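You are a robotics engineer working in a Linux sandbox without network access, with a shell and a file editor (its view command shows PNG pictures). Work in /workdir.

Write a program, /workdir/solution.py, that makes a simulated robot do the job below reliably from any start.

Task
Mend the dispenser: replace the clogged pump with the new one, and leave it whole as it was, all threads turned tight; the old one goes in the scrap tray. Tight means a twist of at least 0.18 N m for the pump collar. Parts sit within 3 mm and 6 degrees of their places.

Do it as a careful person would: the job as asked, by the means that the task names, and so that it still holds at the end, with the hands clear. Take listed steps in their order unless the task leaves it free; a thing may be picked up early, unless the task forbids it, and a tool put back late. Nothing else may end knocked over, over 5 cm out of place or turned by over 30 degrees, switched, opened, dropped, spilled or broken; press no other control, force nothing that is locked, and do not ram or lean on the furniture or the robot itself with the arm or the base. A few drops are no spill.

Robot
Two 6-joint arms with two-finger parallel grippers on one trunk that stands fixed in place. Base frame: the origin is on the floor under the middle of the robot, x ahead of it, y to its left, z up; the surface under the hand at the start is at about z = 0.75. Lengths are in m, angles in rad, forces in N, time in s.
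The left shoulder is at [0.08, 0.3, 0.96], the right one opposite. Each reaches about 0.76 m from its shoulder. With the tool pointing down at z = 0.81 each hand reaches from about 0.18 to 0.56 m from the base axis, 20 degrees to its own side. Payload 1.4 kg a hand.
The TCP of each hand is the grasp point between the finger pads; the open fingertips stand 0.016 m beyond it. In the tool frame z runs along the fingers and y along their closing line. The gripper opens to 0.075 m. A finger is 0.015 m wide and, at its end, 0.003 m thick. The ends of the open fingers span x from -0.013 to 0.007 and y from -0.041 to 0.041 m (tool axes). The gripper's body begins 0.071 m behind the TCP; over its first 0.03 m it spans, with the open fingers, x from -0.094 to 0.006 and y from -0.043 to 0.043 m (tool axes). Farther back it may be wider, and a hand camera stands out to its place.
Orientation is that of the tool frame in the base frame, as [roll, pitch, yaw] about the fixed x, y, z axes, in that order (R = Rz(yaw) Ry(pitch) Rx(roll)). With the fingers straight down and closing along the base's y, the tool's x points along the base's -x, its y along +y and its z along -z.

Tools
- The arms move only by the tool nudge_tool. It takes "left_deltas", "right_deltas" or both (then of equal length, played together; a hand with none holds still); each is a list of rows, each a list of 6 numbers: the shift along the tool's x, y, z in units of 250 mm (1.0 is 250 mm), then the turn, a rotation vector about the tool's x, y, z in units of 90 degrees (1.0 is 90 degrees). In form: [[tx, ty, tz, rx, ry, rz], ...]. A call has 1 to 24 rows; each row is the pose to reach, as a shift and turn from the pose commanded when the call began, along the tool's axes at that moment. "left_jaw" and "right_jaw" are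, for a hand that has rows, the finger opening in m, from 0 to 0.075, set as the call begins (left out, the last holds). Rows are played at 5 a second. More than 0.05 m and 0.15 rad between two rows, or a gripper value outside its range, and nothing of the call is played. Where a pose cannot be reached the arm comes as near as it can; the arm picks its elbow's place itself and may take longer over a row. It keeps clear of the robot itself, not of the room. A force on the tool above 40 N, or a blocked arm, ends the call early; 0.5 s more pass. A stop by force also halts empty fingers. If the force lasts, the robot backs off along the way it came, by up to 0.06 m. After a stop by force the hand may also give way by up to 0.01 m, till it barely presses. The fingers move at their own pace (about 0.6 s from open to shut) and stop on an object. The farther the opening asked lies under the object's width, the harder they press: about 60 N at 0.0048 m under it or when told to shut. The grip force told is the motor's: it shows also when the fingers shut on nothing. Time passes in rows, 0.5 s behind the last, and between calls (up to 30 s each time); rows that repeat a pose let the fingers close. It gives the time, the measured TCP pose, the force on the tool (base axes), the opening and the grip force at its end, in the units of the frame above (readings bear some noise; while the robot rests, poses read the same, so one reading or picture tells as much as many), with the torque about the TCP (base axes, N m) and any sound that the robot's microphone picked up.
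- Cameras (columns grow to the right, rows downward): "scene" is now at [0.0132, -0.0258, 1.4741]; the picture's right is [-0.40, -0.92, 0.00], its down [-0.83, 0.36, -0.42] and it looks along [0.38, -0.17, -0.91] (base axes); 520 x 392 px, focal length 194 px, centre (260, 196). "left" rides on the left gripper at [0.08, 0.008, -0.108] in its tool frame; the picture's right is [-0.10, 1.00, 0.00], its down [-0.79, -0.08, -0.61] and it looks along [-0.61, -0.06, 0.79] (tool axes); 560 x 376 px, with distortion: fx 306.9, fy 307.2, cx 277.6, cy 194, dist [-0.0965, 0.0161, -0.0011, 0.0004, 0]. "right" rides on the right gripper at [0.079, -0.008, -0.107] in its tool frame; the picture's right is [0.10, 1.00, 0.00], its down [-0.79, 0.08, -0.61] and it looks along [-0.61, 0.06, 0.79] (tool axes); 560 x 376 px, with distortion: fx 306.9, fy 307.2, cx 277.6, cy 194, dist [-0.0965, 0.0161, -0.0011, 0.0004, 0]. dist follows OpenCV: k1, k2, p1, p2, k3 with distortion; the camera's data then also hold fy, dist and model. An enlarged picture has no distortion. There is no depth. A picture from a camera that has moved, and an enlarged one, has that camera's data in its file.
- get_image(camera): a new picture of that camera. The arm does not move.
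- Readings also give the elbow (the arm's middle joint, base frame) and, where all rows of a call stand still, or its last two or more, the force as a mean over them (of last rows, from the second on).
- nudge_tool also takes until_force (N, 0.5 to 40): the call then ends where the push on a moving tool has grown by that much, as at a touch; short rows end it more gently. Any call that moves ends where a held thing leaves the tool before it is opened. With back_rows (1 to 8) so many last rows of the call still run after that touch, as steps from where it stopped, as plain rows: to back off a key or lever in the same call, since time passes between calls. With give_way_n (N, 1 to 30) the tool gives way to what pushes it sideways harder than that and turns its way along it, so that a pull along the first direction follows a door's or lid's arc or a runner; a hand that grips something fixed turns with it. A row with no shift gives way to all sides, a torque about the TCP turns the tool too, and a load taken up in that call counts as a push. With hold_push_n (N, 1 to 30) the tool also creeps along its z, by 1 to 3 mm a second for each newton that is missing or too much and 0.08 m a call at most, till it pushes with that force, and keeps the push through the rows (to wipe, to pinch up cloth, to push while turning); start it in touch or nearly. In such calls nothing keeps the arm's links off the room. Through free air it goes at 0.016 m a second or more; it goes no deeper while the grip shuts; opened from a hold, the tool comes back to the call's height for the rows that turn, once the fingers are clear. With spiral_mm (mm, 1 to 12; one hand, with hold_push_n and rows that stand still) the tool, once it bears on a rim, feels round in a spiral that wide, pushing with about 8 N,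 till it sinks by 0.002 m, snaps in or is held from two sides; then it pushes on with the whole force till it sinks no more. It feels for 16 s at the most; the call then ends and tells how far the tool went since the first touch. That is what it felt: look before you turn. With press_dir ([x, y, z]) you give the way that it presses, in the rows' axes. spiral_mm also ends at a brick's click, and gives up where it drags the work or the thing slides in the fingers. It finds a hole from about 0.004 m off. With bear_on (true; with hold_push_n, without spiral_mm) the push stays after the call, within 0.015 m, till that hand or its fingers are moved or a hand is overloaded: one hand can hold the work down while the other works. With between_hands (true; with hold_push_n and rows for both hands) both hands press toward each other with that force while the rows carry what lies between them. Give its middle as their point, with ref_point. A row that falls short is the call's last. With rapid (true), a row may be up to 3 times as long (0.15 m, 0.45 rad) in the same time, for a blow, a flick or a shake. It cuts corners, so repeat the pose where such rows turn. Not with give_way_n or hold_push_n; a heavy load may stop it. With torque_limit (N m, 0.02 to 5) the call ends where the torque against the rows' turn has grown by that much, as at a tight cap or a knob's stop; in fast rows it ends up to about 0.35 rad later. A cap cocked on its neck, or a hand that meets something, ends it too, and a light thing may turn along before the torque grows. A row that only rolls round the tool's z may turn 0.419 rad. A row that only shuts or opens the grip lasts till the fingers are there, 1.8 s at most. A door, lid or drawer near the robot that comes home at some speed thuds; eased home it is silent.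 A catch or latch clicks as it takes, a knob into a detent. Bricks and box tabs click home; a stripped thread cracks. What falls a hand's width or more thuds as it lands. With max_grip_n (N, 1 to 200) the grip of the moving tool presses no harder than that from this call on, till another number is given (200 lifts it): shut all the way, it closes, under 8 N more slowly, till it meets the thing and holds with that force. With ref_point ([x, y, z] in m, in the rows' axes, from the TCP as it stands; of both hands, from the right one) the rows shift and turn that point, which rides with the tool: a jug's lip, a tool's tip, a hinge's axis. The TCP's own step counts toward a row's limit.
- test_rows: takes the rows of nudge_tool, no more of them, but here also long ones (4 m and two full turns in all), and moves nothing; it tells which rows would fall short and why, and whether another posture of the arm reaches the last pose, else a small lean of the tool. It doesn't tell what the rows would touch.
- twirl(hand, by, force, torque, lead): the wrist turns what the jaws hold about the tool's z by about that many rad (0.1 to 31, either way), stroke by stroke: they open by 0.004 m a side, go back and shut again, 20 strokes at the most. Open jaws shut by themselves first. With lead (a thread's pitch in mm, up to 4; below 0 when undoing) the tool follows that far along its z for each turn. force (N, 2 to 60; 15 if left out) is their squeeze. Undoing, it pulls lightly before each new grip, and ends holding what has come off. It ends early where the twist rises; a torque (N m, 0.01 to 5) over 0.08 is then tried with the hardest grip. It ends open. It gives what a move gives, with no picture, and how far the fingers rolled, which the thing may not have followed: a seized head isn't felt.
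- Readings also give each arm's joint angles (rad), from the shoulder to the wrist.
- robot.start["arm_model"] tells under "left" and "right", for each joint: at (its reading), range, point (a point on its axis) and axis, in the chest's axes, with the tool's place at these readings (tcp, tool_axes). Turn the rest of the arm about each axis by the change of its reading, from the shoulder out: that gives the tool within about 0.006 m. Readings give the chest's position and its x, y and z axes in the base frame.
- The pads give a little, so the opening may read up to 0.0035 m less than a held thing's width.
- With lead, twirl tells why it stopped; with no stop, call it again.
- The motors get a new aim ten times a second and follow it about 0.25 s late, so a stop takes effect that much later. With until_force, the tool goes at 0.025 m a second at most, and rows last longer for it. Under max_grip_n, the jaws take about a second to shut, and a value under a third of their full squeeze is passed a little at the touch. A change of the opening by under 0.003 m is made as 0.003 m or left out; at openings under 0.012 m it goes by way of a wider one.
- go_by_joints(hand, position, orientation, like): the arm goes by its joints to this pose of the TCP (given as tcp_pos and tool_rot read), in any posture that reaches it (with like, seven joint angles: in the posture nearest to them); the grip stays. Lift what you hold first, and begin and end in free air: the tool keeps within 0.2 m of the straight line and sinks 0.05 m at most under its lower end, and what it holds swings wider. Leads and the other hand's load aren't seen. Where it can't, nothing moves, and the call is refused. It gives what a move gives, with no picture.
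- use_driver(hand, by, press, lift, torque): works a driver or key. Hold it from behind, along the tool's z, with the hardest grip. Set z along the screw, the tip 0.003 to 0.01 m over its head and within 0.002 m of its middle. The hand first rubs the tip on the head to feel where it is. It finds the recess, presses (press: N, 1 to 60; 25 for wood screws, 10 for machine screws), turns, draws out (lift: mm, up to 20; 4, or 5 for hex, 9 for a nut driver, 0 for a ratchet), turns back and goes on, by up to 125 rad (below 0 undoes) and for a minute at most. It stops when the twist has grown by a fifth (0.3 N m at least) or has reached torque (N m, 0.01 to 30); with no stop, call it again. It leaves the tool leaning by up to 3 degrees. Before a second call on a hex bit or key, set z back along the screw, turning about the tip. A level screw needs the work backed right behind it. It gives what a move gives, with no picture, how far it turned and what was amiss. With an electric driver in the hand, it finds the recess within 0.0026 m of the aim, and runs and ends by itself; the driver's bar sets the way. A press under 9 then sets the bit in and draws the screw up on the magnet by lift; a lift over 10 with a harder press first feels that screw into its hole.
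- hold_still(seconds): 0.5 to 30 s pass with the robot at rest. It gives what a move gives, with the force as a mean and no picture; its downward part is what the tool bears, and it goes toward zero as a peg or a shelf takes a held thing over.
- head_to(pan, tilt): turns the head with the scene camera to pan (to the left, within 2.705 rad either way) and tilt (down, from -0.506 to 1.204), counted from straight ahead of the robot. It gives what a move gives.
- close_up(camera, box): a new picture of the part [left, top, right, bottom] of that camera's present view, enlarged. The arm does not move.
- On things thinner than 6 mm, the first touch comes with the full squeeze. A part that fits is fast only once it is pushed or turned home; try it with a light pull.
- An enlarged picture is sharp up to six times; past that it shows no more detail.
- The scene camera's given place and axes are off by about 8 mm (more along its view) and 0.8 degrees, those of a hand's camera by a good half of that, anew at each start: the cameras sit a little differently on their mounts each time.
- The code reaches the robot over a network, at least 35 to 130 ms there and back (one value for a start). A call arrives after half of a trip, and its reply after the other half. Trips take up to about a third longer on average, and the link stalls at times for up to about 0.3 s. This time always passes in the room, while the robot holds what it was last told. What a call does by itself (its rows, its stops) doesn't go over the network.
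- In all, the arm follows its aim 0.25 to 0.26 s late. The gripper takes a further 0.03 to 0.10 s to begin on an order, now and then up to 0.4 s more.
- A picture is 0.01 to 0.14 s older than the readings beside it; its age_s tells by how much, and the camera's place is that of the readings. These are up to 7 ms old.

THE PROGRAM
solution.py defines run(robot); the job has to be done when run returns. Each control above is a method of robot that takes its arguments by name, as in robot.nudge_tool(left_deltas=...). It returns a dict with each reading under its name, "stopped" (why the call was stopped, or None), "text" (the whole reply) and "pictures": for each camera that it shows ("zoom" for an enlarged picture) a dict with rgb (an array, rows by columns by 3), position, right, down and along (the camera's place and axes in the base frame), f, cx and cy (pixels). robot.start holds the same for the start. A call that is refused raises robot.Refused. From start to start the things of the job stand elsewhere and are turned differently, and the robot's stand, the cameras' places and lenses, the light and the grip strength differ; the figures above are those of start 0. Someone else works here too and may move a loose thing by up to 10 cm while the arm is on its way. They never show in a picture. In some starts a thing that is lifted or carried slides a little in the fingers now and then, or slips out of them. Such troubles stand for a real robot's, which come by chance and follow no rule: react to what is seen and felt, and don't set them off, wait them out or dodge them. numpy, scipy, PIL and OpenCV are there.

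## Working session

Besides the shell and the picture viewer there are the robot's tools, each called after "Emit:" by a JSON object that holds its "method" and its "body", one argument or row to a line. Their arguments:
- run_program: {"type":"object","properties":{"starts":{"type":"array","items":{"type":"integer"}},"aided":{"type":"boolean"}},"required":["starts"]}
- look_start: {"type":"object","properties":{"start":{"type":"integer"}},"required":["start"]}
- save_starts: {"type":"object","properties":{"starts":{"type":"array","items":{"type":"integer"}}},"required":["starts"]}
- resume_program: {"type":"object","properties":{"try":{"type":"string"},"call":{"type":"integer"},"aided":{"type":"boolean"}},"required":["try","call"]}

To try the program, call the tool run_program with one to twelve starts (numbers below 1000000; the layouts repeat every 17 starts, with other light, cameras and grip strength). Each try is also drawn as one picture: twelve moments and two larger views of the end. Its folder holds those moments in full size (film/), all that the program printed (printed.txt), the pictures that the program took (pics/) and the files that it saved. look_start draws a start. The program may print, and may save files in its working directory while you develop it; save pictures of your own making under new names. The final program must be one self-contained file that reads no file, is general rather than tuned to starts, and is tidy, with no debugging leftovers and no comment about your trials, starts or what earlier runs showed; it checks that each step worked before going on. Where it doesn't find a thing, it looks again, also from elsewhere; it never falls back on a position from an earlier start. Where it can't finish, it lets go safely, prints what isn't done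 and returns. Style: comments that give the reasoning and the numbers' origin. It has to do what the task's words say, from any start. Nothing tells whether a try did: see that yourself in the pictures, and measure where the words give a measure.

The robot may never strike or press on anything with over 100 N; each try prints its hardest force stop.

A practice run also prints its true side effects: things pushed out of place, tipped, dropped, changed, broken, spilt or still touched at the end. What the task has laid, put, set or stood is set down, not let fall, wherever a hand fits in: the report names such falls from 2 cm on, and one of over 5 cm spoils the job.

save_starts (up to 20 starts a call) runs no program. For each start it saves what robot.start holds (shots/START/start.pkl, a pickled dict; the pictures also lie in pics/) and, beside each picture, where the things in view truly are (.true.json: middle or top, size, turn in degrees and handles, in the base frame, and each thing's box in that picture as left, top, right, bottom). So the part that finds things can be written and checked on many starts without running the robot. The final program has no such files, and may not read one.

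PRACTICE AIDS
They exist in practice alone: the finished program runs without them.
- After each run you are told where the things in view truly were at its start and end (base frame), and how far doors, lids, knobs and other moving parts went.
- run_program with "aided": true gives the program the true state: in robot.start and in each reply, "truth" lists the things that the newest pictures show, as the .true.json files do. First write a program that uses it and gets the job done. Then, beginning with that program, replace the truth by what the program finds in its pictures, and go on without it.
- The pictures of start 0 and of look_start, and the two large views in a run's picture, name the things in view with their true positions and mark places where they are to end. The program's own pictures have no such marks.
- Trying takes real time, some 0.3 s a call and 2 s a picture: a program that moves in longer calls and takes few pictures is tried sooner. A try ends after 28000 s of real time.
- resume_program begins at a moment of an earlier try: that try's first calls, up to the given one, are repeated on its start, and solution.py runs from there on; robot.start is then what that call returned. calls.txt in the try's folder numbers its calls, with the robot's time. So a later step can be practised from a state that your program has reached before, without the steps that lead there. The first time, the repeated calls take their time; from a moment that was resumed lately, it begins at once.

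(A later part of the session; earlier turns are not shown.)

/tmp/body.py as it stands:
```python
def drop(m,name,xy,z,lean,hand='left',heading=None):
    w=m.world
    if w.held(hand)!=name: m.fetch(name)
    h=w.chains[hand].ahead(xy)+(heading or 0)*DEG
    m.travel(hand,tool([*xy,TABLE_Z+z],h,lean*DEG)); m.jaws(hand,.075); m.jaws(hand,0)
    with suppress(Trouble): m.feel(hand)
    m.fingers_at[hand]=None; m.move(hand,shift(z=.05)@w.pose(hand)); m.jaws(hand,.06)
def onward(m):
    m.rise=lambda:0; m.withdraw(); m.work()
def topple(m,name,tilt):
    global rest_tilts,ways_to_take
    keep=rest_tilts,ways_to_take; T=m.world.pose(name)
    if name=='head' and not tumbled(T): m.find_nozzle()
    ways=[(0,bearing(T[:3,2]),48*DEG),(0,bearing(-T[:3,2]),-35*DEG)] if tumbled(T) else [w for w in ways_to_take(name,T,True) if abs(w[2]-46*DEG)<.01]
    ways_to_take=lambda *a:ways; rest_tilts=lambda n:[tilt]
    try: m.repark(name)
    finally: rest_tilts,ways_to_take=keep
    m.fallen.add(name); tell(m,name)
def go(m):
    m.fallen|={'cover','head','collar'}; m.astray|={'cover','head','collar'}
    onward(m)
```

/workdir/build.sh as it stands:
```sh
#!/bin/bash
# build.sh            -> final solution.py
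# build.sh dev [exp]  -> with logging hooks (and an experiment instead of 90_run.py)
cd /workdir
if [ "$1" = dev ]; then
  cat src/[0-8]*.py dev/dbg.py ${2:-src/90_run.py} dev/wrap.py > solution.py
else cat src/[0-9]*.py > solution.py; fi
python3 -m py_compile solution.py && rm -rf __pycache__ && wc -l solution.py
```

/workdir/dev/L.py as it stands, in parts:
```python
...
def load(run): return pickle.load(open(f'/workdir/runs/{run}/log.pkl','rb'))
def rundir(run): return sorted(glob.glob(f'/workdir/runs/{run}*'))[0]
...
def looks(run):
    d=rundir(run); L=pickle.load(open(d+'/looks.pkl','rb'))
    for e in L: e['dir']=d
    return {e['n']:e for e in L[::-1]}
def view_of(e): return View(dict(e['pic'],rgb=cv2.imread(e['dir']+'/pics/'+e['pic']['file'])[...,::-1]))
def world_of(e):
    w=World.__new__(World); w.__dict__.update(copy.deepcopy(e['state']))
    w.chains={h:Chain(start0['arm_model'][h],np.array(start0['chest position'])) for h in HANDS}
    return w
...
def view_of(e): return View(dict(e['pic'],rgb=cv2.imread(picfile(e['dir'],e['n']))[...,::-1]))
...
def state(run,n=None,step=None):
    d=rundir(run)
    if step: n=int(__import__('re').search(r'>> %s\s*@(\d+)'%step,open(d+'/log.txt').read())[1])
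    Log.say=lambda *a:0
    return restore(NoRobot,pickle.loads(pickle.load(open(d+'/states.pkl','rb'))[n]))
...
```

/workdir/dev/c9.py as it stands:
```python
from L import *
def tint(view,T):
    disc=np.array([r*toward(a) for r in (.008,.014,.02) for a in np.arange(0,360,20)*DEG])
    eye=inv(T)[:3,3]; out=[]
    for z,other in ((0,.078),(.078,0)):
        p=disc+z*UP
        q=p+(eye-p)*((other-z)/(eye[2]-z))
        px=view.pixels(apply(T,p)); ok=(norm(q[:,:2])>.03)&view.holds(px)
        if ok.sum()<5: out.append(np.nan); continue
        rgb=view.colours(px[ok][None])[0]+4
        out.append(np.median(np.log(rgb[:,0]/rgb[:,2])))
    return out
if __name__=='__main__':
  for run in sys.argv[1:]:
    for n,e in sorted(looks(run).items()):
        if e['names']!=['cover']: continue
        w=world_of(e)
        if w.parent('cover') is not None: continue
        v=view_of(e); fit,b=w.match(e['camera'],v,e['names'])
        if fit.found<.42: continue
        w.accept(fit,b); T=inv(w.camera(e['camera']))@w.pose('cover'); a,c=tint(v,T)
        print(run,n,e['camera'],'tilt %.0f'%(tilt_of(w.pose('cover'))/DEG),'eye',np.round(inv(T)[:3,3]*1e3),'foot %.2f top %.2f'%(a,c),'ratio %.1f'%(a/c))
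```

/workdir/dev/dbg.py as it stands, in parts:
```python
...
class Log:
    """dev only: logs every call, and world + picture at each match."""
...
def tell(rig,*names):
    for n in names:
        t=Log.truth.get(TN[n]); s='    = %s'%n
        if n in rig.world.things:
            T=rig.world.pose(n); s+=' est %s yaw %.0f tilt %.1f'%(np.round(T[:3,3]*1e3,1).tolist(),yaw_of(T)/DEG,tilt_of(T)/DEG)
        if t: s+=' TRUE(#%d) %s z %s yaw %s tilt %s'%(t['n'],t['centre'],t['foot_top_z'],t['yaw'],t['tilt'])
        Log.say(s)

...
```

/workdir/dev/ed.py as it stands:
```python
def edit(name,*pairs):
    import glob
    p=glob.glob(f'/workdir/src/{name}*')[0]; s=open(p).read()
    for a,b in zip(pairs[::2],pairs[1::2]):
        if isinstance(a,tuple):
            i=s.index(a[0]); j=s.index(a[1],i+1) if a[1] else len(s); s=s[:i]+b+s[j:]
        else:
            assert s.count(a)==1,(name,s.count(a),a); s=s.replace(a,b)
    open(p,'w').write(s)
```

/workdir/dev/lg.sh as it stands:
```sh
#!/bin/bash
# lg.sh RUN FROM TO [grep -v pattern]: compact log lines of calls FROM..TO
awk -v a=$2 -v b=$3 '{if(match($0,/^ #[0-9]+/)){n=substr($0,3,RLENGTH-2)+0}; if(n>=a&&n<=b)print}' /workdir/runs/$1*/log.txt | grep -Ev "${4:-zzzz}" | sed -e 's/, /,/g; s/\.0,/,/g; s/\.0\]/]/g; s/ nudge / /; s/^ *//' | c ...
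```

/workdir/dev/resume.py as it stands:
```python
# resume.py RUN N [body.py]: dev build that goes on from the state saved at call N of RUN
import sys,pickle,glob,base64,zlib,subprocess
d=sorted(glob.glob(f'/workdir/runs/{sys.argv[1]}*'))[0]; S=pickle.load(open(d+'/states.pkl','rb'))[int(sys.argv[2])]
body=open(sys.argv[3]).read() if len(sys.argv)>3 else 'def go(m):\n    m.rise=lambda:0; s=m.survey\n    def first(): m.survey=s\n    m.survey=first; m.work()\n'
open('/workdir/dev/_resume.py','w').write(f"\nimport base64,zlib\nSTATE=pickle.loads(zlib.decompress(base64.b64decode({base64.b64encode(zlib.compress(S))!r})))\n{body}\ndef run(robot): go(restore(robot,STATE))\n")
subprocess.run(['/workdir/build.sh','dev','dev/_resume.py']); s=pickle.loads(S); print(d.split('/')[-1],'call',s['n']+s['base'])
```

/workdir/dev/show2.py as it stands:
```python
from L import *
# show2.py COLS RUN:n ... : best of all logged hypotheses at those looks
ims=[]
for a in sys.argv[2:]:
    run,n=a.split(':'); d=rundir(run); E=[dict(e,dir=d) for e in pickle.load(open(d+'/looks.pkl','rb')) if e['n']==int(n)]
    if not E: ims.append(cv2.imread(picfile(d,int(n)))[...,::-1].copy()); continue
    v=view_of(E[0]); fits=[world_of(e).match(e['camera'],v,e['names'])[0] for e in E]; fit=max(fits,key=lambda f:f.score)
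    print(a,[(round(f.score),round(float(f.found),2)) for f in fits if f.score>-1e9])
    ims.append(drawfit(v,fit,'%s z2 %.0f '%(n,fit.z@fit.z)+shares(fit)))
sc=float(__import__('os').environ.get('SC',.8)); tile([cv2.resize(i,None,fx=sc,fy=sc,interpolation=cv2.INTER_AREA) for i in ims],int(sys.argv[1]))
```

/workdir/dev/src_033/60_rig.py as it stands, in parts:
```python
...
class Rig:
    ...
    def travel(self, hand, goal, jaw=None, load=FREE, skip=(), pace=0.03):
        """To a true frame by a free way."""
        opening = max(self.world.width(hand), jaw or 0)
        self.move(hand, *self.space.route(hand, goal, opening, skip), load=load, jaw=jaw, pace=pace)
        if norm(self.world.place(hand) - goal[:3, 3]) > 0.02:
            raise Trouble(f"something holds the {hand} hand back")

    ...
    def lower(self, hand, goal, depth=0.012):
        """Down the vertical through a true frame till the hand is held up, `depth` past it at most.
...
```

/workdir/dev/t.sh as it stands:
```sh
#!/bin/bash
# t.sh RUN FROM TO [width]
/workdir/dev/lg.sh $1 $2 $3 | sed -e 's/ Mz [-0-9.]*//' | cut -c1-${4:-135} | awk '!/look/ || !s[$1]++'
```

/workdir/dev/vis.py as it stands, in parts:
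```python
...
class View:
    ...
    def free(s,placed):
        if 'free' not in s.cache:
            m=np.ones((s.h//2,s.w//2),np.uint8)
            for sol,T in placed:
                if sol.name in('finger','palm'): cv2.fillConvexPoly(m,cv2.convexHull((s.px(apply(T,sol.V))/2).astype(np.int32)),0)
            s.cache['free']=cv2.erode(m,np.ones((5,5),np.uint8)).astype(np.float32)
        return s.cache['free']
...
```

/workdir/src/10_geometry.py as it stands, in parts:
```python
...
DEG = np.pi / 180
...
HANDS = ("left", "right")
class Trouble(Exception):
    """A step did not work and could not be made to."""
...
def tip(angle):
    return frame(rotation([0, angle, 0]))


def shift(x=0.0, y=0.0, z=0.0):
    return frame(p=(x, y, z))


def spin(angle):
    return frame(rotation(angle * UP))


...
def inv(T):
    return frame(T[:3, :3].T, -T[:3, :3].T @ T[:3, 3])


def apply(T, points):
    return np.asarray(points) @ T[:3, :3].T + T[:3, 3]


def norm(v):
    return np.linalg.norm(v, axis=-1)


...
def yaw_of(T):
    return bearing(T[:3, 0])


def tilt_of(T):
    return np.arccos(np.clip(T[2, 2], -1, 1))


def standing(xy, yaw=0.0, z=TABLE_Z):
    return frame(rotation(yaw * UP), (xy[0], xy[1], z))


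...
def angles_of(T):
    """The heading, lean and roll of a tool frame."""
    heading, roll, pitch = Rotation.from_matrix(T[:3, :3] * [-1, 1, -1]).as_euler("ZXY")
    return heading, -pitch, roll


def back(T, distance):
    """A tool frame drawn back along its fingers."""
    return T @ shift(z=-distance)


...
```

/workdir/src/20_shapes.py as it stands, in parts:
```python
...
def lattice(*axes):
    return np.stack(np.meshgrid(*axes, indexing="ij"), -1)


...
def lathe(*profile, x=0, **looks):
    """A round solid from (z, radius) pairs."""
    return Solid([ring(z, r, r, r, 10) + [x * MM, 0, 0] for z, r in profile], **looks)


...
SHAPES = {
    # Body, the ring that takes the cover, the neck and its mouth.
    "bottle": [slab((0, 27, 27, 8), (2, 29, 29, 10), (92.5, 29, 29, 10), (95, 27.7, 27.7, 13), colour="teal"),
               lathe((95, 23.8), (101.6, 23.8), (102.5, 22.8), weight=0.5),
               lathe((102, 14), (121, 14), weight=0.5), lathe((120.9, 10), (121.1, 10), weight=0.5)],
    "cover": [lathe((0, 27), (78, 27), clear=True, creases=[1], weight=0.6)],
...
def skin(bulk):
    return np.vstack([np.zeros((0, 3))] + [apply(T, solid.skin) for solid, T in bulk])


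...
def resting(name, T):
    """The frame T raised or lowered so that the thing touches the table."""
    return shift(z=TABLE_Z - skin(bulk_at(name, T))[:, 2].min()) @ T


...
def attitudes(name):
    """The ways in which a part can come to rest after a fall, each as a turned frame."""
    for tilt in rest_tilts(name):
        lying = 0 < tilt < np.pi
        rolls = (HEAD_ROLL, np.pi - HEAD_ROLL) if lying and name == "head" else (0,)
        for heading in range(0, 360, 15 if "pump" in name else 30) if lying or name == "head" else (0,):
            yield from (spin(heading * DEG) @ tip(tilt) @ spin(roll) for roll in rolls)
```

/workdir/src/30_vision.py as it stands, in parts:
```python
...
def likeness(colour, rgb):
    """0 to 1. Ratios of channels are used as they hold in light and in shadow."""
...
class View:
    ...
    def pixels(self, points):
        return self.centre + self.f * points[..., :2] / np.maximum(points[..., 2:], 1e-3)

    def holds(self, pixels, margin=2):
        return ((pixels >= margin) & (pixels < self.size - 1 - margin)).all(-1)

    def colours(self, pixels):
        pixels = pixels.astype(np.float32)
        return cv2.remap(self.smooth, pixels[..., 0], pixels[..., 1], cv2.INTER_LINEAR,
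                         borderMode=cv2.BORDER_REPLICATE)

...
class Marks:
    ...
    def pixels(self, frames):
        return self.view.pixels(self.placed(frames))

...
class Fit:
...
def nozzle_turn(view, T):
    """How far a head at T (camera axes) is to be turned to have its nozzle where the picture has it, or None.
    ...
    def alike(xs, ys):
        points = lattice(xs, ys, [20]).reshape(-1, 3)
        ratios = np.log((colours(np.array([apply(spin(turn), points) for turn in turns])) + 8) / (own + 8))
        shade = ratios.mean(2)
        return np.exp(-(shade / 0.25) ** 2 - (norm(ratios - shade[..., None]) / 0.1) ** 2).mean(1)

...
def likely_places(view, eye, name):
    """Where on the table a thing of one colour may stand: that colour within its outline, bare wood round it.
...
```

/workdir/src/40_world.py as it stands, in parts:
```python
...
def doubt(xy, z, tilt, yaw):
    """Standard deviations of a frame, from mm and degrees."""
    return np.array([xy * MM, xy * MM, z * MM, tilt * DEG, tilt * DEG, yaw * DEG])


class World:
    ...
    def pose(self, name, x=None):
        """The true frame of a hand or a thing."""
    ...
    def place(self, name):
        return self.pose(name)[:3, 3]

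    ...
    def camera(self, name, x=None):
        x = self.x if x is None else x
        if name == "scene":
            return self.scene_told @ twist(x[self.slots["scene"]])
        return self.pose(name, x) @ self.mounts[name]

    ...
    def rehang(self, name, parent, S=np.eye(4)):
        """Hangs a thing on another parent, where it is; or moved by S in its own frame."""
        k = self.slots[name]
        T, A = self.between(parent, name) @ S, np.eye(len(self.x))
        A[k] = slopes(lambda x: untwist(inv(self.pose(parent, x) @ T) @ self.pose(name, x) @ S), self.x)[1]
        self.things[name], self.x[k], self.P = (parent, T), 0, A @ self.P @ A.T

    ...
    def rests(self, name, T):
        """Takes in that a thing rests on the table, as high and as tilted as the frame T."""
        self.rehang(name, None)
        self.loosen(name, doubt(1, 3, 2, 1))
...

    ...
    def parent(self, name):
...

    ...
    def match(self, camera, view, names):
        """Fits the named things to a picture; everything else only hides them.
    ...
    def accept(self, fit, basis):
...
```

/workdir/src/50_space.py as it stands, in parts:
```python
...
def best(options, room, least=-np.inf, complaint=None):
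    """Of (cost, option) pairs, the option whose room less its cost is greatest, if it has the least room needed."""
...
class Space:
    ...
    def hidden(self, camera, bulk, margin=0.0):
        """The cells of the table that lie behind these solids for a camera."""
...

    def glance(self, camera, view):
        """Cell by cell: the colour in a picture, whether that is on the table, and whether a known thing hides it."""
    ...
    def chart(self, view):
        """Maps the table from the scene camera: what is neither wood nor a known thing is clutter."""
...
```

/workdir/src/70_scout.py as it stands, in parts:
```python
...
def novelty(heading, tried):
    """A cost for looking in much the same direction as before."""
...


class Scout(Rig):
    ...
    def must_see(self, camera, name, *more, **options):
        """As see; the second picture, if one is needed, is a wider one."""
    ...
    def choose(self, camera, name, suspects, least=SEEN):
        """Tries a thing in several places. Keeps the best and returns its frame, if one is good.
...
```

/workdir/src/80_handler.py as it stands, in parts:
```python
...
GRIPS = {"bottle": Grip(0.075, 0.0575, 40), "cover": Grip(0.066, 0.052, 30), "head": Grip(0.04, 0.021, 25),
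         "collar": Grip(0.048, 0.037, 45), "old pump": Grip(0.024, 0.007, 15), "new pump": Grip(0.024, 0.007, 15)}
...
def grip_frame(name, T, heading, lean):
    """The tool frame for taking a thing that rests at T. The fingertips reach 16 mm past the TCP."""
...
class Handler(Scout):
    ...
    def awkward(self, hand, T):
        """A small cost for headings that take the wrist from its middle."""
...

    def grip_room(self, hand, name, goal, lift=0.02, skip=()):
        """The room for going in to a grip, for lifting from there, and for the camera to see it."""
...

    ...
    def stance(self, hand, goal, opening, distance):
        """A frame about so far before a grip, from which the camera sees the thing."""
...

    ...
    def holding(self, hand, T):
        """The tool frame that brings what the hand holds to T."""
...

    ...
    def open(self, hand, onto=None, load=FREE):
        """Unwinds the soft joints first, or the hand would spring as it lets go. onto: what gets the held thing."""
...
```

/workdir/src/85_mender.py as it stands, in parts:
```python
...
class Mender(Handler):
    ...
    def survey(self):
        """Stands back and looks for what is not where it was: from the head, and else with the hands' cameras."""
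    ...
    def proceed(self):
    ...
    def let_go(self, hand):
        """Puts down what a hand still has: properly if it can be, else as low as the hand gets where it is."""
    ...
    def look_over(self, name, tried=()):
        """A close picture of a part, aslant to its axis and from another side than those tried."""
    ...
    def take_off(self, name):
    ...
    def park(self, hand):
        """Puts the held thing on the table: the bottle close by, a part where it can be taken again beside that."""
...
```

Emit:
{"method": "resume_program", "body": {
  "try": "039_start83",
  "call": 458,
  "aided": true
}}

```text
start 83: the program ran to its end; ended at 1664 s after 741 calls; force stops 0; side effects: none; picture: runs/040_start83/film.png
truly, at the start (base frame, m): hand wash dispenser middle [0.394, 0.18, 0.81], turned -31.0 degrees; new pump middle [0.465, 0.445, 0.826], turned -74.0 degrees; pump head middle [0.392, 0.176, 0.904], turned -31.0 degrees; pump collar middle [0.394, 0.18, 0.867], turned -31.0 degrees; dust cover middle [0.394, 0.18, 0.884], turned -31.0 degrees; clogged pump middle [0.394, 0.18, 0.839], turned -31.0 degrees; disp scrap top [0.43, -0.233, 0.754], turned -79.0 degrees; scrap tray middle [0.43, -0.233, 0.759], turned -79.0 degrees; green spares tray middle [0.465, 0.445, 0.793], turned -74.0 degrees; leaflet middle [0.68, 0.179, 0.883], turned -86.0 degrees; fresh wet wipe middle [0.69, -0.241, 0.76], its own corners [[0.614, -0.222, 0.76], [0.615, -0.26, 0.76], [0.765, -0.26, 0.76], [0.764, -0.222, 0.76]], 65% lying open; pack of wet wipes middle [0.69, -0.242, 0.759]; crumpled wet wipe middle [0.644, -0.126, 0.762], its own corners [[0.578, -0.087, 0.778], [0.61, -0.163, 0.753], [0.68, -0.18, 0.77], [0.669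, -0.083, 0.753]], 54% lying open; dish cloth middle [0.593, -0.542, 0.751], its own corners [[0.498, -0.443, 0.751], [0.493, -0.631, 0.751], [0.681, -0.638, 0.751], [0.687, -0.45, 0.751]], 100% lying open; plastic basket middle [0.723, -0.193, 0.788], turned -90.0 degrees; folded wet wipe middle [0.758, -0.12, 0.755], its own corners [[0.725, -0.082, 0.753], [0.724, -0.082, 0.753], [0.725, -0.083, 0.754], [0.726, -0.082, 0.754]], 27% lying open
truly, at the end (base frame, m): hand wash dispenser middle [0.37, 0.151, 0.81], turned -53.0 degrees; pump head middle [0.367, 0.148, 0.904], turned -47.0 degrees; pump collar middle [0.37, 0.151, 0.867], turned -6.0 degrees; dust cover middle [0.356, 0.394, 0.777], turned 113.0 degrees; clogged pump middle [0.427, -0.233, 0.764], turned -174.0 degrees; disp scrap top [0.43, -0.233, 0.754], turned -79.0 degrees; green spares tray middle [0.465, 0.445, 0.793], turned -74.0 degrees; scrap tray middle [0.43, -0.233, 0.759], turned -79.0 degrees; dish cloth middle [0.593, -0.542, 0.751], its own corners [[0.498, -0.443, 0.751], [0.493, -0.631, 0.751], [0.681, -0.638, 0.751], [0.687, -0.45, 0.751]], 100% lying open
truly, parts that move: spray bottle trigger turns from 0 (shut) to 20 (open) degrees: -0 at the start, -0 to -0 on the way, -0 at the end
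something is in the left hand's way; looking again
something is in the left hand's way; looking again
the cover is not where it was; looking again
the cover is not where it was; looking again
the cover is not where it was; looking again
the cover is not where it was; looking again
not done: the cover is not fitted
```

```bash
cd /workdir; grep -E '^    = (cov|head|coll)|^!!|Error|LOWER|leant|^>>' runs/040*/log.txt | cut -c1-170 | head -120
```

```text
>> withdraw  @0 t666
!! TROUBLE None []
>> survey  @2 t667
>> locate scene collar @10 t670
    = collar est [443.4, 340.9, 768.9] yaw 100 tilt 90.0 TRUE(#13) [0.447, 0.327, 0.769] z [0.742, 0.796] yaw -168.0 tilt 90
>> locate scene head @13 t670
    = head est [313.4, 311.3, 761.6] yaw -35 tilt 90.0 TRUE(#14) [0.308, 0.301, 0.759] z [0.743, 0.776] yaw -36.0 tilt 90
>> locate scene cover @14 t670
    = cover est [334.2, 421.8, 750.0] yaw -58 tilt 0.0 TRUE(#15) [0.338, 0.417, 0.789] z [0.75, 0.828] yaw 70.0 tilt 180
>> put_on new pump @15 t670
>> steady  @15 t670
>> fetch new pump @31 t707
>> way_on new pump @46 t724
LOWER 1.6
>> check_seat new pump @86 t764
>> put_on collar @90 t764
>> fetch collar @90 t764
>> find_attitude collar @90 t764
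    = collar est [442.3, 342.4, 768.9] yaw -4 tilt 90.0 TRUE(#93) [0.447, 0.327, 0.769] z [0.742, 0.796] yaw -168.0 tilt 90
>> make_room collar @93 t770
>> release  @94 t776
>> find_attitude collar @100 t791
    = collar est [442.1, 341.1, 768.9] yaw 101 tilt 90.0 TRUE(#103) [0.447, 0.327, 0.769] z [0.742, 0.796] yaw -168.0 tilt 90
>> make_room collar @103 t795
>> repark collar @104 t801
>> park left @118 t817
>> set_down left @118 t817
LOWER -0.7
    = collar est [409.5, 290.4, 750.1] yaw 18 tilt 0.0 TRUE(#134) [0.417, 0.288, 0.76] z [0.75, 0.771] yaw -27.0 tilt 0
>> find_attitude collar @134 t840
    = collar est [412.7, 290.7, 750.1] yaw 18 tilt 0.0 TRUE(#137) [0.417, 0.288, 0.76] z [0.75, 0.771] yaw -27.0 tilt 0
>> steady  @152 t861
>> way_on collar @169 t887
LOWER -0.1
>> screw_on  @206 t921
>> check_seat collar @344 t1097
    = collar est [369.0, 155.4, 857.0] yaw -54 tilt 0.1 TRUE(#348) [0.372, 0.153, 0.867] z [0.857, 0.878] yaw -8.0 tilt 0
>> put_on head @348 t1097
>> fetch head @348 t1097
>> find_attitude head @348 t1097
    = head est [313.8, 311.7, 761.6] yaw -35 tilt 90.0 TRUE(#351) [0.308, 0.301, 0.759] z [0.743, 0.776] yaw -36.0 tilt 90
>> make_room head @351 t1103
>> release  @352 t1112
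>> find_attitude head @358 t1126
    = head est [313.9, 310.6, 761.6] yaw -35 tilt 90.0 TRUE(#361) [0.308, 0.301, 0.759] z [0.743, 0.776] yaw -36.0 tilt 90
>> make_room head @361 t1130
>> repark head @362 t1139
>> park left @376 t1156
>> set_down left @376 t1156
LOWER 1.2
    = head est [274.3, 308.5, 750.4] yaw -157 tilt 0.0 TRUE(#391) [0.275, 0.312, 0.761] z [0.75, 0.772] yaw -141.0 tilt 0
>> find_attitude head @391 t1196
    = head est [276.0, 310.3, 750.4] yaw -141 tilt 0.0 TRUE(#394) [0.275, 0.312, 0.761] z [0.75, 0.772] yaw -141.0 tilt 0
>> find_nozzle  @394 t1201
    = head est [276.2, 310.2, 750.4] yaw -141 tilt 0.0 TRUE(#399) [0.275, 0.312, 0.761] z [0.75, 0.772] yaw -141.0 tilt 0
>> steady  @413 t1233
>> way_on head @429 t1257
LOWER 0.0
>> aim_nozzle  @457 t1287
>> find_nozzle  @457 t1287
    = head est [370.7, 153.1, 893.3] yaw -21 tilt 0.5 TRUE(#461) [0.37, 0.148, 0.904] z [0.893, 0.915] yaw -22.0 tilt 0
>> find_nozzle  @477 t1316
    = head est [371.7, 154.4, 893.6] yaw -52 tilt 0.6 TRUE(#484) [0.368, 0.15, 0.904] z [0.893, 0.915] yaw -52.0 tilt 0
>> check_seat head @484 t1327
    = head est [370.1, 154.7, 892.9] yaw -52 tilt 0.0 TRUE(#488) [0.368, 0.15, 0.904] z [0.893, 0.915] yaw -52.0 tilt 0
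>> put_on cover @488 t1327
>> fetch cover @488 t1327
>> find_attitude cover @488 t1327
    = cover est [334.5, 422.5, 828.0] yaw 122 tilt 180.0 TRUE(#491) [0.338, 0.417, 0.789] z [0.75, 0.828] yaw 70.0 tilt 180
>> make_room cover @491 t1334
>> release  @492 t1338
>> find_attitude cover @498 t1352
    = cover est [335.1, 422.1, 750.0] yaw 122 tilt 0.0 TRUE(#501) [0.338, 0.417, 0.789] z [0.75, 0.828] yaw 70.0 tilt 180
>> steady  @514 t1371
>> way_on cover @534 t1399
>> withdraw  @553 t1424
!! TROUBLE something is in the left hand's way [('put_on', 2150), ('line_up', 2128), ('settle', 1195)]
>> survey  @566 t1447
>> put_on cover @574 t1453
>> steady  @574 t1453
>> way_on cover @590 t1478
>> withdraw  @611 t1509
!! TROUBLE something is in the left hand's way [('put_on', 2150), ('line_up', 2128), ('settle', 1195)]
>> survey  @624 t1531
>> park left @632 t1537
>> set_down left @632 t1537
>> withdraw  @637 t1541
!! TROUBLE the cover is not where it was [('set_down', 1600), ('bring', 1581), ('inspect', 1552), ('must_see', 1294)]
>> survey  @643 t1550
>> park left @651 t1554
>> set_down left @651 t1554
>> withdraw  @656 t1557
!! TROUBLE the cover is not where it was [('set_down', 1600), ('bring', 1581), ('inspect', 1552), ('must_see', 1294)]
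>> survey  @662 t1566
>> park left @670 t1570
>> set_down left @670 t1570
>> withdraw  @675 t1574
!! TROUBLE the cover is not where it was [('set_down', 1600), ('bring', 1581), ('inspect', 1552), ('must_see', 1294)]
>> survey  @681 t1582
>> put_on cover @689 t1586
>> steady  @689 t1586
>> way_on cover @705 t1611
>> withdraw  @710 t1616
!! TROUBLE the cover is not where it was [('put_on', 2146), ('bring', 1581), ('inspect', 1552), ('must_see', 1294)]
>> let_go left @723 t1641
>> park left @723 t1641
>> set_down left @723 t1641
LOWER -14.1
```

```bash
cd /workdir/dev; PYTHONPATH=.:$PYTHONPATH python3 c9.py 040 2>&1 | cut -c1-110 | head -12; SC=.7 PYTHONPATH=.:$PYTHONPATH python3 show2.py 3 040:491 040:501 040:553 040:611 040:635 040:637
```

```text
040 15 scene tilt 0 eye [ 182. -503.  739.] foot 0.51 top 0.94 ratio 0.5
040 490 left tilt 0 eye [  -9. -115.  218.] foot 0.46 top 0.77 ratio 0.6
040 491 left tilt 0 eye [  -9. -115.  218.] foot 0.46 top 0.78 ratio 0.6
040 500 left tilt 180 eye [  14. -144.  -77.] foot 0.21 top 0.32 ratio 0.6
040 501 left tilt 180 eye [  15. -144.  -76.] foot 0.20 top 0.32 ratio 0.6
040 503 left tilt 0 eye [ 11.  82. 220.] foot 0.61 top 0.80 ratio 0.8
040 505 left tilt 0 eye [ 13. 107. 186.] foot 0.36 top 0.44 ratio 0.8
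040 509 left tilt 0 eye [ 11. 103. 156.] foot 0.31 top 0.18 ratio 1.7
040:491 [(31, 0.85), (36, 0.95), (-18, 0.07), (-13, 0.16), (-9, 0.24), (-10, 0.22)]
040:501 [(27, 0.84), (36, 0.92), (-9, 0.19), (-9, 0.23), (-12, 0.17), (-12, 0.2)]Traceback (most recent call last):
  File "/workdir/dev/show2.py", line 6, in <module>
    if not E: ims.append(cv2.imread(picfile(d,int(n)))[...,::-1].copy()); continue
                                    ~~~~~~~^^^^^^^^^^
  File "/workdir/dev/L.py", line 24, in picfile
    return _files[d][n]
           ~~~~~~~~~^^^
KeyError: 553
```

```bash
cd /workdir/dev; ../dev/t.sh 040 545 556 150; ../dev/t.sh 040 632 638 150;  SC=.7 PYTHONPATH=.:$PYTHONPATH python3 show2.py 3 040:491 040:501 040:503 040:505 040:509 040:636 >/dev/null
```

```text
#545 look left x1.9 z2 1 cover 0.88/32 bottle 0.77/27 collar 0.73/21 head 0.70/27 new pump 0.00/0
#546 t1414 l 1x[-0.8,0.3,1,-0.2,0.4,0.1]  p [369.7,153.3,998] F [-0.4,0.8,-1] w 51.5 g 27 
#547 t1414 l 1x[1.1,0.1,2,-0.2,0.5,-0.2]  p [369.6,153.1,995.9] F [-0.3,0.8,0] w 51.5 g 27 
#548 t1415 l 1x[0.7,0.3,-0,0,-0.1,-0.1]  p [369.6,153.2,996] F [-0.3,-0.5,-0.4] w 51.5 g 27 
#549 t1416 l 1x[0.6,0.2,0.1,0,-0,-0.2]  p [369.4,153.9,995.4] F [0.4,-0.1,-0.2] w 51.5 g 27 
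#550 t1419 l 10x[12.4,0.4,57.1,-0.1,-0.2,-0.1]  p [391.5,142.5,977.1] F [0.3,0,14.4] w 51.0 g 27 
#551 look right x1.6 z2 0 cover 0.00/0 bottle 0.51/9 collar 0.64/9 head 0.30/0 new pump 0.00/0
#552 look left x2.0 z2 1 cover 0.31/-1 bottle 0.16/-4 collar 0.32/3 head 0.51/29 new pump 0.00/0
#553 t1424 l 9x[-34.7,-2.3,-34.3,0.3,-10.3,0.4]  p [394.1,140.7,977.9] F [-0.8,1.2,0.8] w 51.0 g 27 
>> withdraw  @553 t1424
!! TROUBLE something is in the left hand's way [('put_on',2150),('line_up',2128),('settle',1195)]
#554 t1426 l 6x[-12.6,-1.1,-24.1,-0.2,-0.8,0.1]  p [394.3,141.1,1001.1] F [-1.1,0.2,-1.6] w 51.0 g 26 
#555 look left x1.3 z2 0 cover 0.30/-3
#556 look left x1.0 z2 1 cover 0.34/0
#632 look scene x3.8 z2 1 bottle 0.87/35 collar 0.92/22 head 0.83/32 new pump 0.00/0
= bottle est [367.1,153.5,750] yaw -52 tilt 0.0 TRUE(#632) [0.371,0.151,0.81] z [0.75,0.871] yaw -53.0 tilt 0
= spares est [462,449.1,750.1] yaw 16 tilt 0.1 TRUE(#632) [0.465,0.445,0.793] z [0.75,0.836] yaw -74.0 tilt 0
= scrap est [425.6,-235.4,750] yaw 101 tilt 0.0 TRUE(#632) [0.43,-0.233,0.759] z [0.75,0.768] yaw -79.0 tilt 0
>> park left @632 t1537
>> set_down left @632 t1537
#633 t1541 l 8x[51.1,-41.2,155.9,7.3,-2,9]  p [339.7,397.5,837.1] F [0.2,0.2,-0.5] w 51.2 g 27 
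#634 look left x1.3 z2 0 cover 0.15/-12
#635 look left x1.0 z2 0 cover 0.38/0
#636 look left x1.3 z2 0 cover 0.16/-12
#637 look left x1.0 z2 0 cover 0.14/-10
>> withdraw  @637 t1541
!! TROUBLE the cover is not where it was [('set_down',1600),('bring',1581),('inspect',1552),('must_see',1294)]
#638 t1546 l 6x[-9.2,1.3,-17,-0.3,-0,-0.4]  p [337.6,397.4,853.3] F [0.2,0.2,-0.7] w 51.2 g 28 
```

View /workdir/m.png

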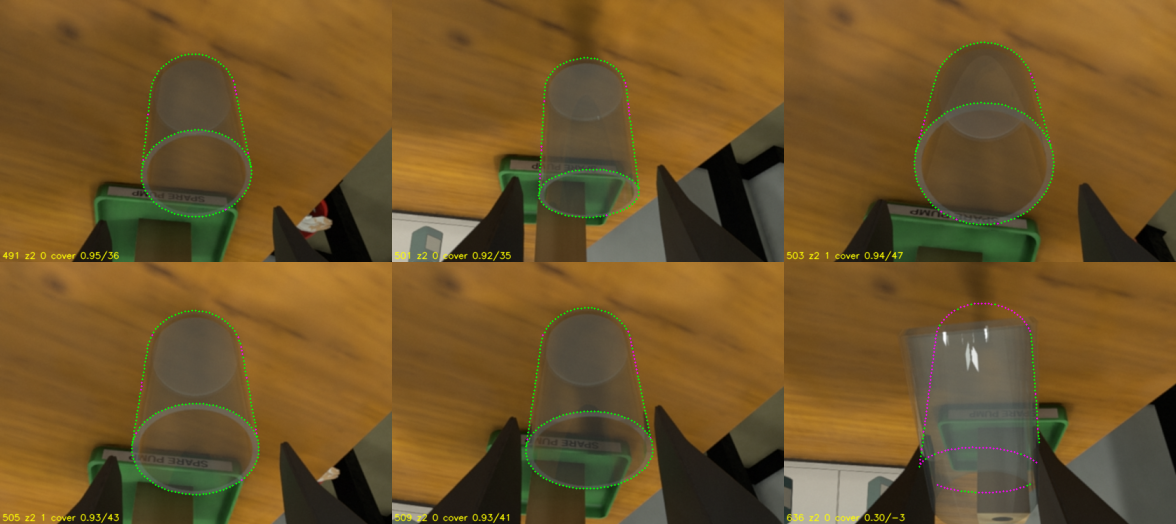

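```bash
cd /workdir/dev; cat > c11.py <<'E'
from L import *
def meas(view,T,ends):
    eye=inv(T)[:3,3]; out=[]
    for end in ends:
        z0=end; zs=np.abs(end-np.arange(0,.04,.004))
        pts=lattice(np.arange(-.016,.017,.004),np.arange(-.016,.017,.004),zs).reshape(-1,3)
        r=lambda z:norm((pts+(eye-pts)*((z-pts[:,2:])/(eye[2]-pts[:,2:])))[:,:2])
        rgb=view.colours(view.pixels(apply(T,pts))[None])[0]+4; s=np.log(rgb[:,0]/rgb[:,2])
        far=r(.078-end)>.03
        A,C=far&(r(end)<.022),far&(r(end)>.03)
        out+=[np.median(s[A]) if A.any() else np.nan,np.median(s[C]) if C.any() else np.nan,A.sum(),C.sum()]
    return out
for run in sys.argv[1:]:
    last=-9
    for n,e in sorted(looks(run).items()):
        if e['names']!=['cover'] or (n-last<3 and run[:3]<'034'): continue
        w=world_of(e)
        if w.parent('cover') is not None: continue
        v=view_of(e); fit,b=w.match(e['camera'],v,e['names'])
        if fit.found<.42: continue
        last=n
        w.accept(fit,b); T=inv(w.camera(e['camera']))@w.pose('cover'); t=tilt_of(w.pose('cover'))/DEG
        o=meas(v,T,[0] if t<45 else [.078] if t>135 else [0,.078])
        print(run,n,e['camera'][0],'t%.0f'%t,np.round(inv(T)[:3,3]*1e3).astype(int),' | '.join('%.2f %.2f (%d %d) %.2f'%(*o[k:k+4],o[k]/o[k+1]) for k in range(0,len(o),4)))
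E
PYTHONPATH=.:$PYTHONPATH python3 c11.py 040 039 038 036 033_start75 033_start76 033_start80 033_start85 033_start93 033_start97 2>&1 | grep -v "^pics" | sed 's/033_start//' | cut -c1-110
```

```text
040 15 s t0 [ 182 -503  739] 0.49 0.69 (515 44) 0.71
040 490 l t0 [  -9 -115  218] 0.45 nan (535 0) nan
040 491 l t0 [  -9 -115  218] 0.45 nan (535 0) nan
040 500 l t180 [  14 -144  -77] 0.32 0.52 (392 276) 0.61
040 501 l t180 [  15 -144  -76] 0.31 0.52 (392 276) 0.61
040 503 l t0 [ 11  82 220] 0.62 nan (258 0) nan
040 505 l t0 [ 13 107 186] 0.35 0.61 (537 21) 0.57
040 509 l t0 [ 11 103 156] 0.29 0.53 (490 148) 0.55
039 2 l t90 [-210   83   -3] 0.33 0.14 (77 729) 2.44 | 0.28 0.14 (161 590) 1.95
039 4 l t90 [-159   60   94] 0.30 0.11 (223 503) 2.82 | 0.86 0.12 (81 704) 7.41
039 6 l t90 [-157   56   40] 0.24 0.10 (118 657) 2.45 | 0.34 0.13 (117 662) 2.65
039 11 l t90 [-133   46   52] 0.17 0.06 (159 597) 2.80 | 0.37 0.11 (102 684) 3.37
039 25 l t180 [-134   47   55] 0.38 0.09 (95 697) 4.25
039 28 l t180 [-163   63   35] 0.22 0.25 (120 654) 0.90
039 70 s t180 [ 181  504 -661] 0.50 0.70 (515 44) 0.71
039 72 l t180 [ -15  131 -163] 0.47 nan (546 0) nan
039 73 l t180 [ -15  131 -163] 0.47 nan (547 0) nan
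038 75 s t90 [-499  646 -259] 0.41 0.20 (162 581) 2.07 | 0.38 0.21 (191 543) 1.79
038 77 l t90 [-139   66  -68] 0.32 0.13 (243 450) 2.42 | 0.28 0.15 (352 321) 1.83
038 78 l t90 [-141   67  -69] 0.33 0.13 (239 453) 2.48 | 0.28 0.15 (348 330) 1.87
038 89 s t90 [-501  641 -264] 0.41 0.19 (168 579) 2.13 | 0.38 0.22 (193 539) 1.73
036 2 l t0 [-90 -88 254] 0.83 0.89 (465 4) 0.93
036 4 l t0 [-62 -56 221] 0.89 nan (251 0) nan
036 6 l t0 [-77 -77 187] 0.71 0.68 (515 30) 1.05
036 10 l t0 [-73 -72 156] 0.63 0.49 (478 148) 1.30
036 69 s t0 [  74 -304  742] 0.89 nan (341 0) nan
75 107 l t0 [-73 -85 164] 0.69 0.44 (474 156) 1.55
75 110 l t0 [-79 -90 202] 0.73 0.69 (512 32) 1.05
75 595 s t0 [-249 -430  726] 0.84 0.83 (516 23) 1.01
75 667 l t0 [-56 -74 288] 0.99 nan (140 0) nan
75 671 l t0 [-70 -95 195] 0.73 0.63 (514 41) 1.15
75 676 l t0 [-67 -90 165] 0.69 0.44 (477 155) 1.55
76 113 l t0 [-73  58 152] 0.68 0.47 (492 112) 1.46
76 116 l t0 [-81  64 190] 0.71 0.64 (529 17) 1.12
76 330 s t0 [-466  -31  726] 0.74 0.77 (559 5) 0.97
76 434 s t0 [-466  -32  726] 0.74 0.76 (558 5) 0.98
76 778 l t0 [-91  69 254] 0.84 1.03 (390 1) 0.82
76 782 l t0 [-77  61 184] 0.75 0.65 (529 16) 1.15
76 786 l t0 [-72  59 154] 0.69 0.48 (498 96) 1.44
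80 166 l t0 [ -8  94 153] 0.80 0.46 (509 99) 1.71
80 169 l t0 [-10 102 193] 0.85 0.75 (543 1) 1.13
80 700 l t0 [  2 114 255] 0.92 nan (400 0) nan
80 704 l t0 [  4  97 184] 0.87 0.54 (547 1) 1.62
80 709 l t0 [  5  93 154] 0.82 0.48 (517 88) 1.72
85 105 l t0 [-84 -46 157] 0.86 0.67 (501 98) 1.28
85 108 l t0 [-92 -51 195] 0.91 0.92 (531 11) 0.98
85 648 l t0 [-62 -35 275] 1.28 nan (42 0) nan
85 652 l t0 [-86 -50 188] 0.93 0.98 (527 10) 0.95
85 656 l t0 [-80 -48 158] 0.88 0.73 (506 66) 1.21
93 109 l t0 [-79  69 160] 0.71 0.52 (479 134) 1.35
93 112 l t0 [-86  74 198] 0.77 0.71 (528 24) 1.09
93 638 l t0 [-96  79 259] 0.89 0.91 (441 2) 0.98
93 642 l t0 [-83  72 193] 0.77 0.70 (522 28) 1.11
93 647 l t0 [-77  70 158] 0.71 0.52 (479 140) 1.37
97 162 l t0 [-96 -36 156] 0.88 0.55 (484 139) 1.60
97 165 l t0 [-103  -41  195] 0.89 0.83 (531 19) 1.08
97 701 l t0 [-119  -32  256] 0.95 nan (448 0) nan
97 705 l t0 [-104  -27  186] 0.91 0.74 (531 22) 1.23
97 709 l t0 [-100  -23  156] 0.88 0.58 (488 140) 1.51
```

```bash
cd /workdir/dev; cat > /tmp/e.py <<'E'
from ed import edit
edit('30',('def cover_reversed(','def likely_places('),'')
edit('50',('    def glance(self','    def chart('),'''    def glance(self, camera, view, skip=None):
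        """Cell by cell: the colour in a picture, whether that is on the table, and whether a known thing hides it."""
        world = self.world
        pixels = view.pixels(apply(inv(world.camera(camera)), self.CELLS))
        rgb = view.colours(pixels)
        wood = np.uint8(view.holds(pixels) & (likeness("wood", rgb) > 0.5))
        _, labels, stats, _ = cv2.connectedComponentsWithStats(cv2.morphologyEx(wood, cv2.MORPH_OPEN, self.SPECK))
        if len(stats) < 2:
            raise Trouble("the table is not in sight")
        top = np.uint8(labels == 1 + stats[1:, cv2.CC_STAT_AREA].argmax())
        table = cv2.fillConvexPoly(np.zeros_like(top), cv2.convexHull(cv2.findNonZero(top)), 1)
        # Of its own hand a camera sees only the fingers and their rack.
        bulk = [pair for name in [*world.things, *HANDS] if name != skip
                for pair in world.bulk(name)[:3 if name == camera else None]]
        return rgb, table, self.hidden(camera, bulk, 0.01)

    def bare(self, camera, view, name):
        """Cell by cell: how yellow a picture is, and whether it would show bare wood but for the named part."""
        rgb, table, known = self.glance(camera, view, name)
        yellow = np.log((rgb[..., 1] + 4) / (rgb[..., 2] + 4))
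        return yellow, (table > 0) & ~known & (self.to_edge > 0) & (self.to_clutter > 0.015)

    def cover_reversed(self, camera, view):
        """Whether the cover's closed end is where its foot was taken to be; None if the picture can't tell.

        Through the closed end the wood looks greyer than through the open one."""
        (yellow, bare), T = self.bare(camera, view, "cover"), self.world.pose("cover")
        ends = np.array([self.hidden(camera, [(lathe((z, 24), (z + 1, 24)), T)]) for z in (0, 77)])
        foot, top = (yellow[cells] for cells in bare & ends & ~ends[::-1])
        return np.median(foot) < np.median(top) if min(len(foot), len(top)) > 15 else None

''',('        rgb, table, known = self.glance(camera, view)\n        free =','        count, labels'),'''        yellow, free = self.bare(camera, view, name)
        wood = np.median(yellow[free]) if free.any() else 0
        odd = free & (yellow < 0.75 * wood)  # even the clear cover is a third less yellow
''')
edit('85',('    def look_over(self','    def take_off('),'''    def close_looks(self, name):
        """Yields close pictures of a part, aslant to its axis, from one side after the other."""
        world, opening, tried = self.world, GRIPS[name].opening, []
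        for _ in range(4):
            T = world.pose(name)
            if tried or norm(world.place("left") - T[:3, 3]) > 0.09:
                goals = [grip_frame(name, T, heading, 12 * DEG) for heading in np.arange(0, 360, 15) * DEG]
                options = [(self.awkward("left", goal) + novelty(angles_of(goal)[0], tried)
                            + 0.03 * abs(goal[:3, 1] @ T[:3, 2]), goal) for goal in goals]
                goal = best(options, lambda goal: self.grip_room("left", name, back(goal, 0.03)))
                self.travel("left", self.stance("left", goal, opening, 0.06), jaw=opening)
                self.must_see("left", name, margin=0.035)
            tried.append(angles_of(world.pose("left"))[0])
            yield self.must_see("left", name, around=world.skin(name), margin=0.02).view

    def find_attitude(self, name):
        """Sees from close by which way up a fallen part rests; from afar its ends look alike."""
        world, centred = self.world, shift(*-SHAPES[name][0].middle)
        for view in self.close_looks(name):
            there = standing((world.pose(name) @ inv(centred))[:2, 3], yaw_of(world.pose(name)))
            T = self.choose("left", name, [(view, None, resting(name, there @ turn @ centred), doubt(3, 1, 1, 6))
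                                           for turn in attitudes(name)])
            if T is None:
                continue
            world.rests(name, T)
            wrong = name == "cover" and self.space.cover_reversed("left", view)
            if wrong:
                world.rehang(name, None, inv(centred) @ tip(np.pi) @ centred)
            if wrong is not None:
                break
        if abs(world.pose(name)[2, 2]) > 0.5:  # on its side it is less plain, so it is looked at again once it stands
            self.fallen.discard(name)

    def find_nozzle(self):
        """Looks at the head, from other sides if need be, till it is plain where its nozzle points."""
        world = self.world
        for view in self.close_looks("head"):
            turn = nozzle_turn(view, inv(world.camera("left")) @ world.pose("head"))
            if turn is not None:
                return world.rehang("head", world.parent("head"), spin(turn))
        raise Trouble("the head's nozzle is not to be seen")

''','''                self.lower(hand, self.holding(hand, T))
            self.open(hand)
''','''                self.lower(hand, self.holding(hand, T), 0.04)
            self.open(hand)
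            self.astray.add(name)
            self.fallen.add(name)
''','''                    self.park("left")
                self.proceed()''','''                    self.let_go("left")
                    self.survey()
                self.proceed()''')
E
PYTHONPATH=.:$PYTHONPATH python3 /tmp/e.py
cat > c12.py <<'E'
from L import *
Log.say=lambda *a:0
for run in sys.argv[1:]:
    d=rundir(run); S=pickle.load(open(d+'/states.pkl','rb')); out=[]; last=-9
    for n,e in sorted(looks(run).items()):
        if e['names']!=['cover'] or e['camera']!='left' or (n-last<3 and run[:3]<'034'): continue
        w=world_of(e)
        if w.parent('cover') is not None: continue
        v=view_of(e); fit,b=w.match(e['camera'],v,e['names'])
        if fit.found<.42: continue
        last=n; w.accept(fit,b); m=state(run,max(k for k in S if k<=n)); m.space.world=w
        try: r=m.space.cover_reversed('left',v)
        except Trouble as t: r='T'
        out.append('%d/t%.0f:%s'%(n,tilt_of(w.pose('cover'))/DEG,r))
    print(run,*out)
E
PYTHONPATH=.:$PYTHONPATH python3 c12.py 040 039 038 036 033_start75 033_start76 033_start80 033_start85 033_start93 033_start97 2>&1 | grep -v "^pics" | cut -c1-250
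```

```text
040 490/t0:True 491/t0:True 500/t180:None 501/t180:None 503/t0:None 505/t0:True 509/t0:True
039 2/t90:None 4/t90:None 6/t90:None 11/t90:None 25/t180:None 28/t180:None 72/t180:None 73/t180:None
038 77/t90:False 78/t90:False
036 2/t0:None 4/t0:False 6/t0:False 10/t0:False
033_start75 107/t0:False 110/t0:False 667/t0:False 671/t0:False 676/t0:False
033_start76 113/t0:None 116/t0:False 778/t0:False 782/t0:False 786/t0:None
033_start80 166/t0:False 169/t0:False 700/t0:False 704/t0:False 709/t0:False
033_start85 105/t0:False 108/t0:False 648/t0:False 652/t0:False 656/t0:False
033_start93 109/t0:None 112/t0:False 638/t0:False 642/t0:False 647/t0:None
033_start97 162/t0:False 165/t0:False 701/t0:False 705/t0:False 709/t0:False
```

```bash
cd /workdir; printf 'def go(m):\n    m.rise=lambda:0; s=m.survey\n    def first(): m.survey=s\n    m.survey=first; m.work()\n' > dev/go.py; python3 dev/resume.py 040 488
```

```text
2376 solution.py
040_start83 call 946
```

Emit:
{"method": "resume_program", "body": {
  "try": "040_start83",
  "call": 946,
  "aided": true
}}

```text
start 83: the program ran to its end; ended at 1606 s after 204 calls; force stops 0; side effects: none; picture: runs/041_start83/film.png
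truly, at the start (base frame, m): hand wash dispenser middle [0.394, 0.18, 0.81], turned -31.0 degrees; new pump middle [0.465, 0.445, 0.826], turned -74.0 degrees; pump head middle [0.392, 0.176, 0.904], turned -31.0 degrees; pump collar middle [0.394, 0.18, 0.867], turned -31.0 degrees; dust cover middle [0.394, 0.18, 0.884], turned -31.0 degrees; clogged pump middle [0.394, 0.18, 0.839], turned -31.0 degrees; disp scrap top [0.43, -0.233, 0.754], turned -79.0 degrees; scrap tray middle [0.43, -0.233, 0.759], turned -79.0 degrees; green spares tray middle [0.465, 0.445, 0.793], turned -74.0 degrees; leaflet middle [0.68, 0.179, 0.883], turned -86.0 degrees; fresh wet wipe middle [0.69, -0.241, 0.76], its own corners [[0.614, -0.222, 0.76], [0.615, -0.26, 0.76], [0.765, -0.26, 0.76], [0.764, -0.222, 0.76]], 65% lying open; pack of wet wipes middle [0.69, -0.242, 0.759]; crumpled wet wipe middle [0.644, -0.126, 0.762], its own corners [[0.578, -0.087, 0.778], [0.61, -0.163, 0.753], [0.68, -0.18, 0.77], [0.669, -0.083, 0.753]], 54% lying open; dish cloth middle [0.593, -0.542, 0.751], its own corners [[0.498, -0.443, 0.751], [0.493, -0.631, 0.751], [0.681, -0.638, 0.751], [0.687, -0.45, 0.751]], 100% lying open; plastic basket middle [0.723, -0.193, 0.788], turned -90.0 degrees; folded wet wipe middle [0.758, -0.12, 0.755], its own corners [[0.725, -0.082, 0.753], [0.724, -0.082, 0.753], [0.725, -0.083, 0.754], [0.726, -0.082, 0.754]], 27% lying open
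truly, at the end (base frame, m): hand wash dispenser middle [0.398, 0.185, 0.81], turned -32.0 degrees; new pump middle [0.398, 0.185, 0.839], turned -83.0 degrees; pump head middle [0.397, 0.181, 0.904], turned -31.0 degrees; pump collar middle [0.398, 0.185, 0.867], turned 15.0 degrees; dust cover middle [0.398, 0.185, 0.884], turned -34.0 degrees; clogged pump middle [0.427, -0.233, 0.764], turned -174.0 degrees; disp scrap top [0.43, -0.233, 0.754], turned -79.0 degrees; green spares tray middle [0.465, 0.445, 0.793], turned -74.0 degrees; scrap tray middle [0.43, -0.233, 0.759], turned -79.0 degrees; dish cloth middle [0.593, -0.542, 0.751], its own corners [[0.498, -0.443, 0.751], [0.493, -0.631, 0.751], [0.681, -0.638, 0.751], [0.687, -0.45, 0.751]], 100% lying open
the dispenser is mended
```

```bash
cd /workdir; grep -E '^    = (cov|head|coll)|^!!|Error|LOWER|leant|^>>' runs/041*/log.txt | cut -c1-150 | head -60
```

```text
>> put_on cover @0 t1327
>> fetch cover @0 t1327
>> find_attitude cover @0 t1327
    = cover est [334.4, 422.4, 828.0] yaw 121 tilt 180.0 TRUE(#3) [0.338, 0.417, 0.789] z [0.75, 0.828] yaw 70.0 tilt 180
>> make_room cover @3 t1333
>> release  @4 t1337
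>> make_room cover @10 t1351
>> repark cover @11 t1352
>> park left @26 t1368
>> set_down left @26 t1368
LOWER -4.1
    = cover est [306.3, 465.4, 777.0] yaw 15 tilt 90.0 TRUE(#42) [0.319, 0.423, 0.776] z [0.743, 0.809] yaw 13.0 tilt 90
>> make_room cover @42 t1394
>> repark cover @43 t1394
>> park left @59 t1413
>> set_down left @59 t1413
LOWER -0.7
    = cover est [332.8, 416.9, 750.0] yaw 122 tilt 0.0 TRUE(#74) [0.336, 0.413, 0.789] z [0.75, 0.828] yaw -20.0 tilt 0
>> steady  @90 t1454
>> way_on cover @106 t1477
LOWER 0.2
>> check_seat cover @147 t1522
    = cover est [369.4, 153.8, 845.0] yaw -52 tilt 0.1 TRUE(#151) [0.371, 0.151, 0.884] z [0.845, 0.923] yaw -55.0 tilt 0
>> release  @152 t1531
>> carry_bottle  @158 t1545
>> set_down right @175 t1569
LOWER -0.3
```

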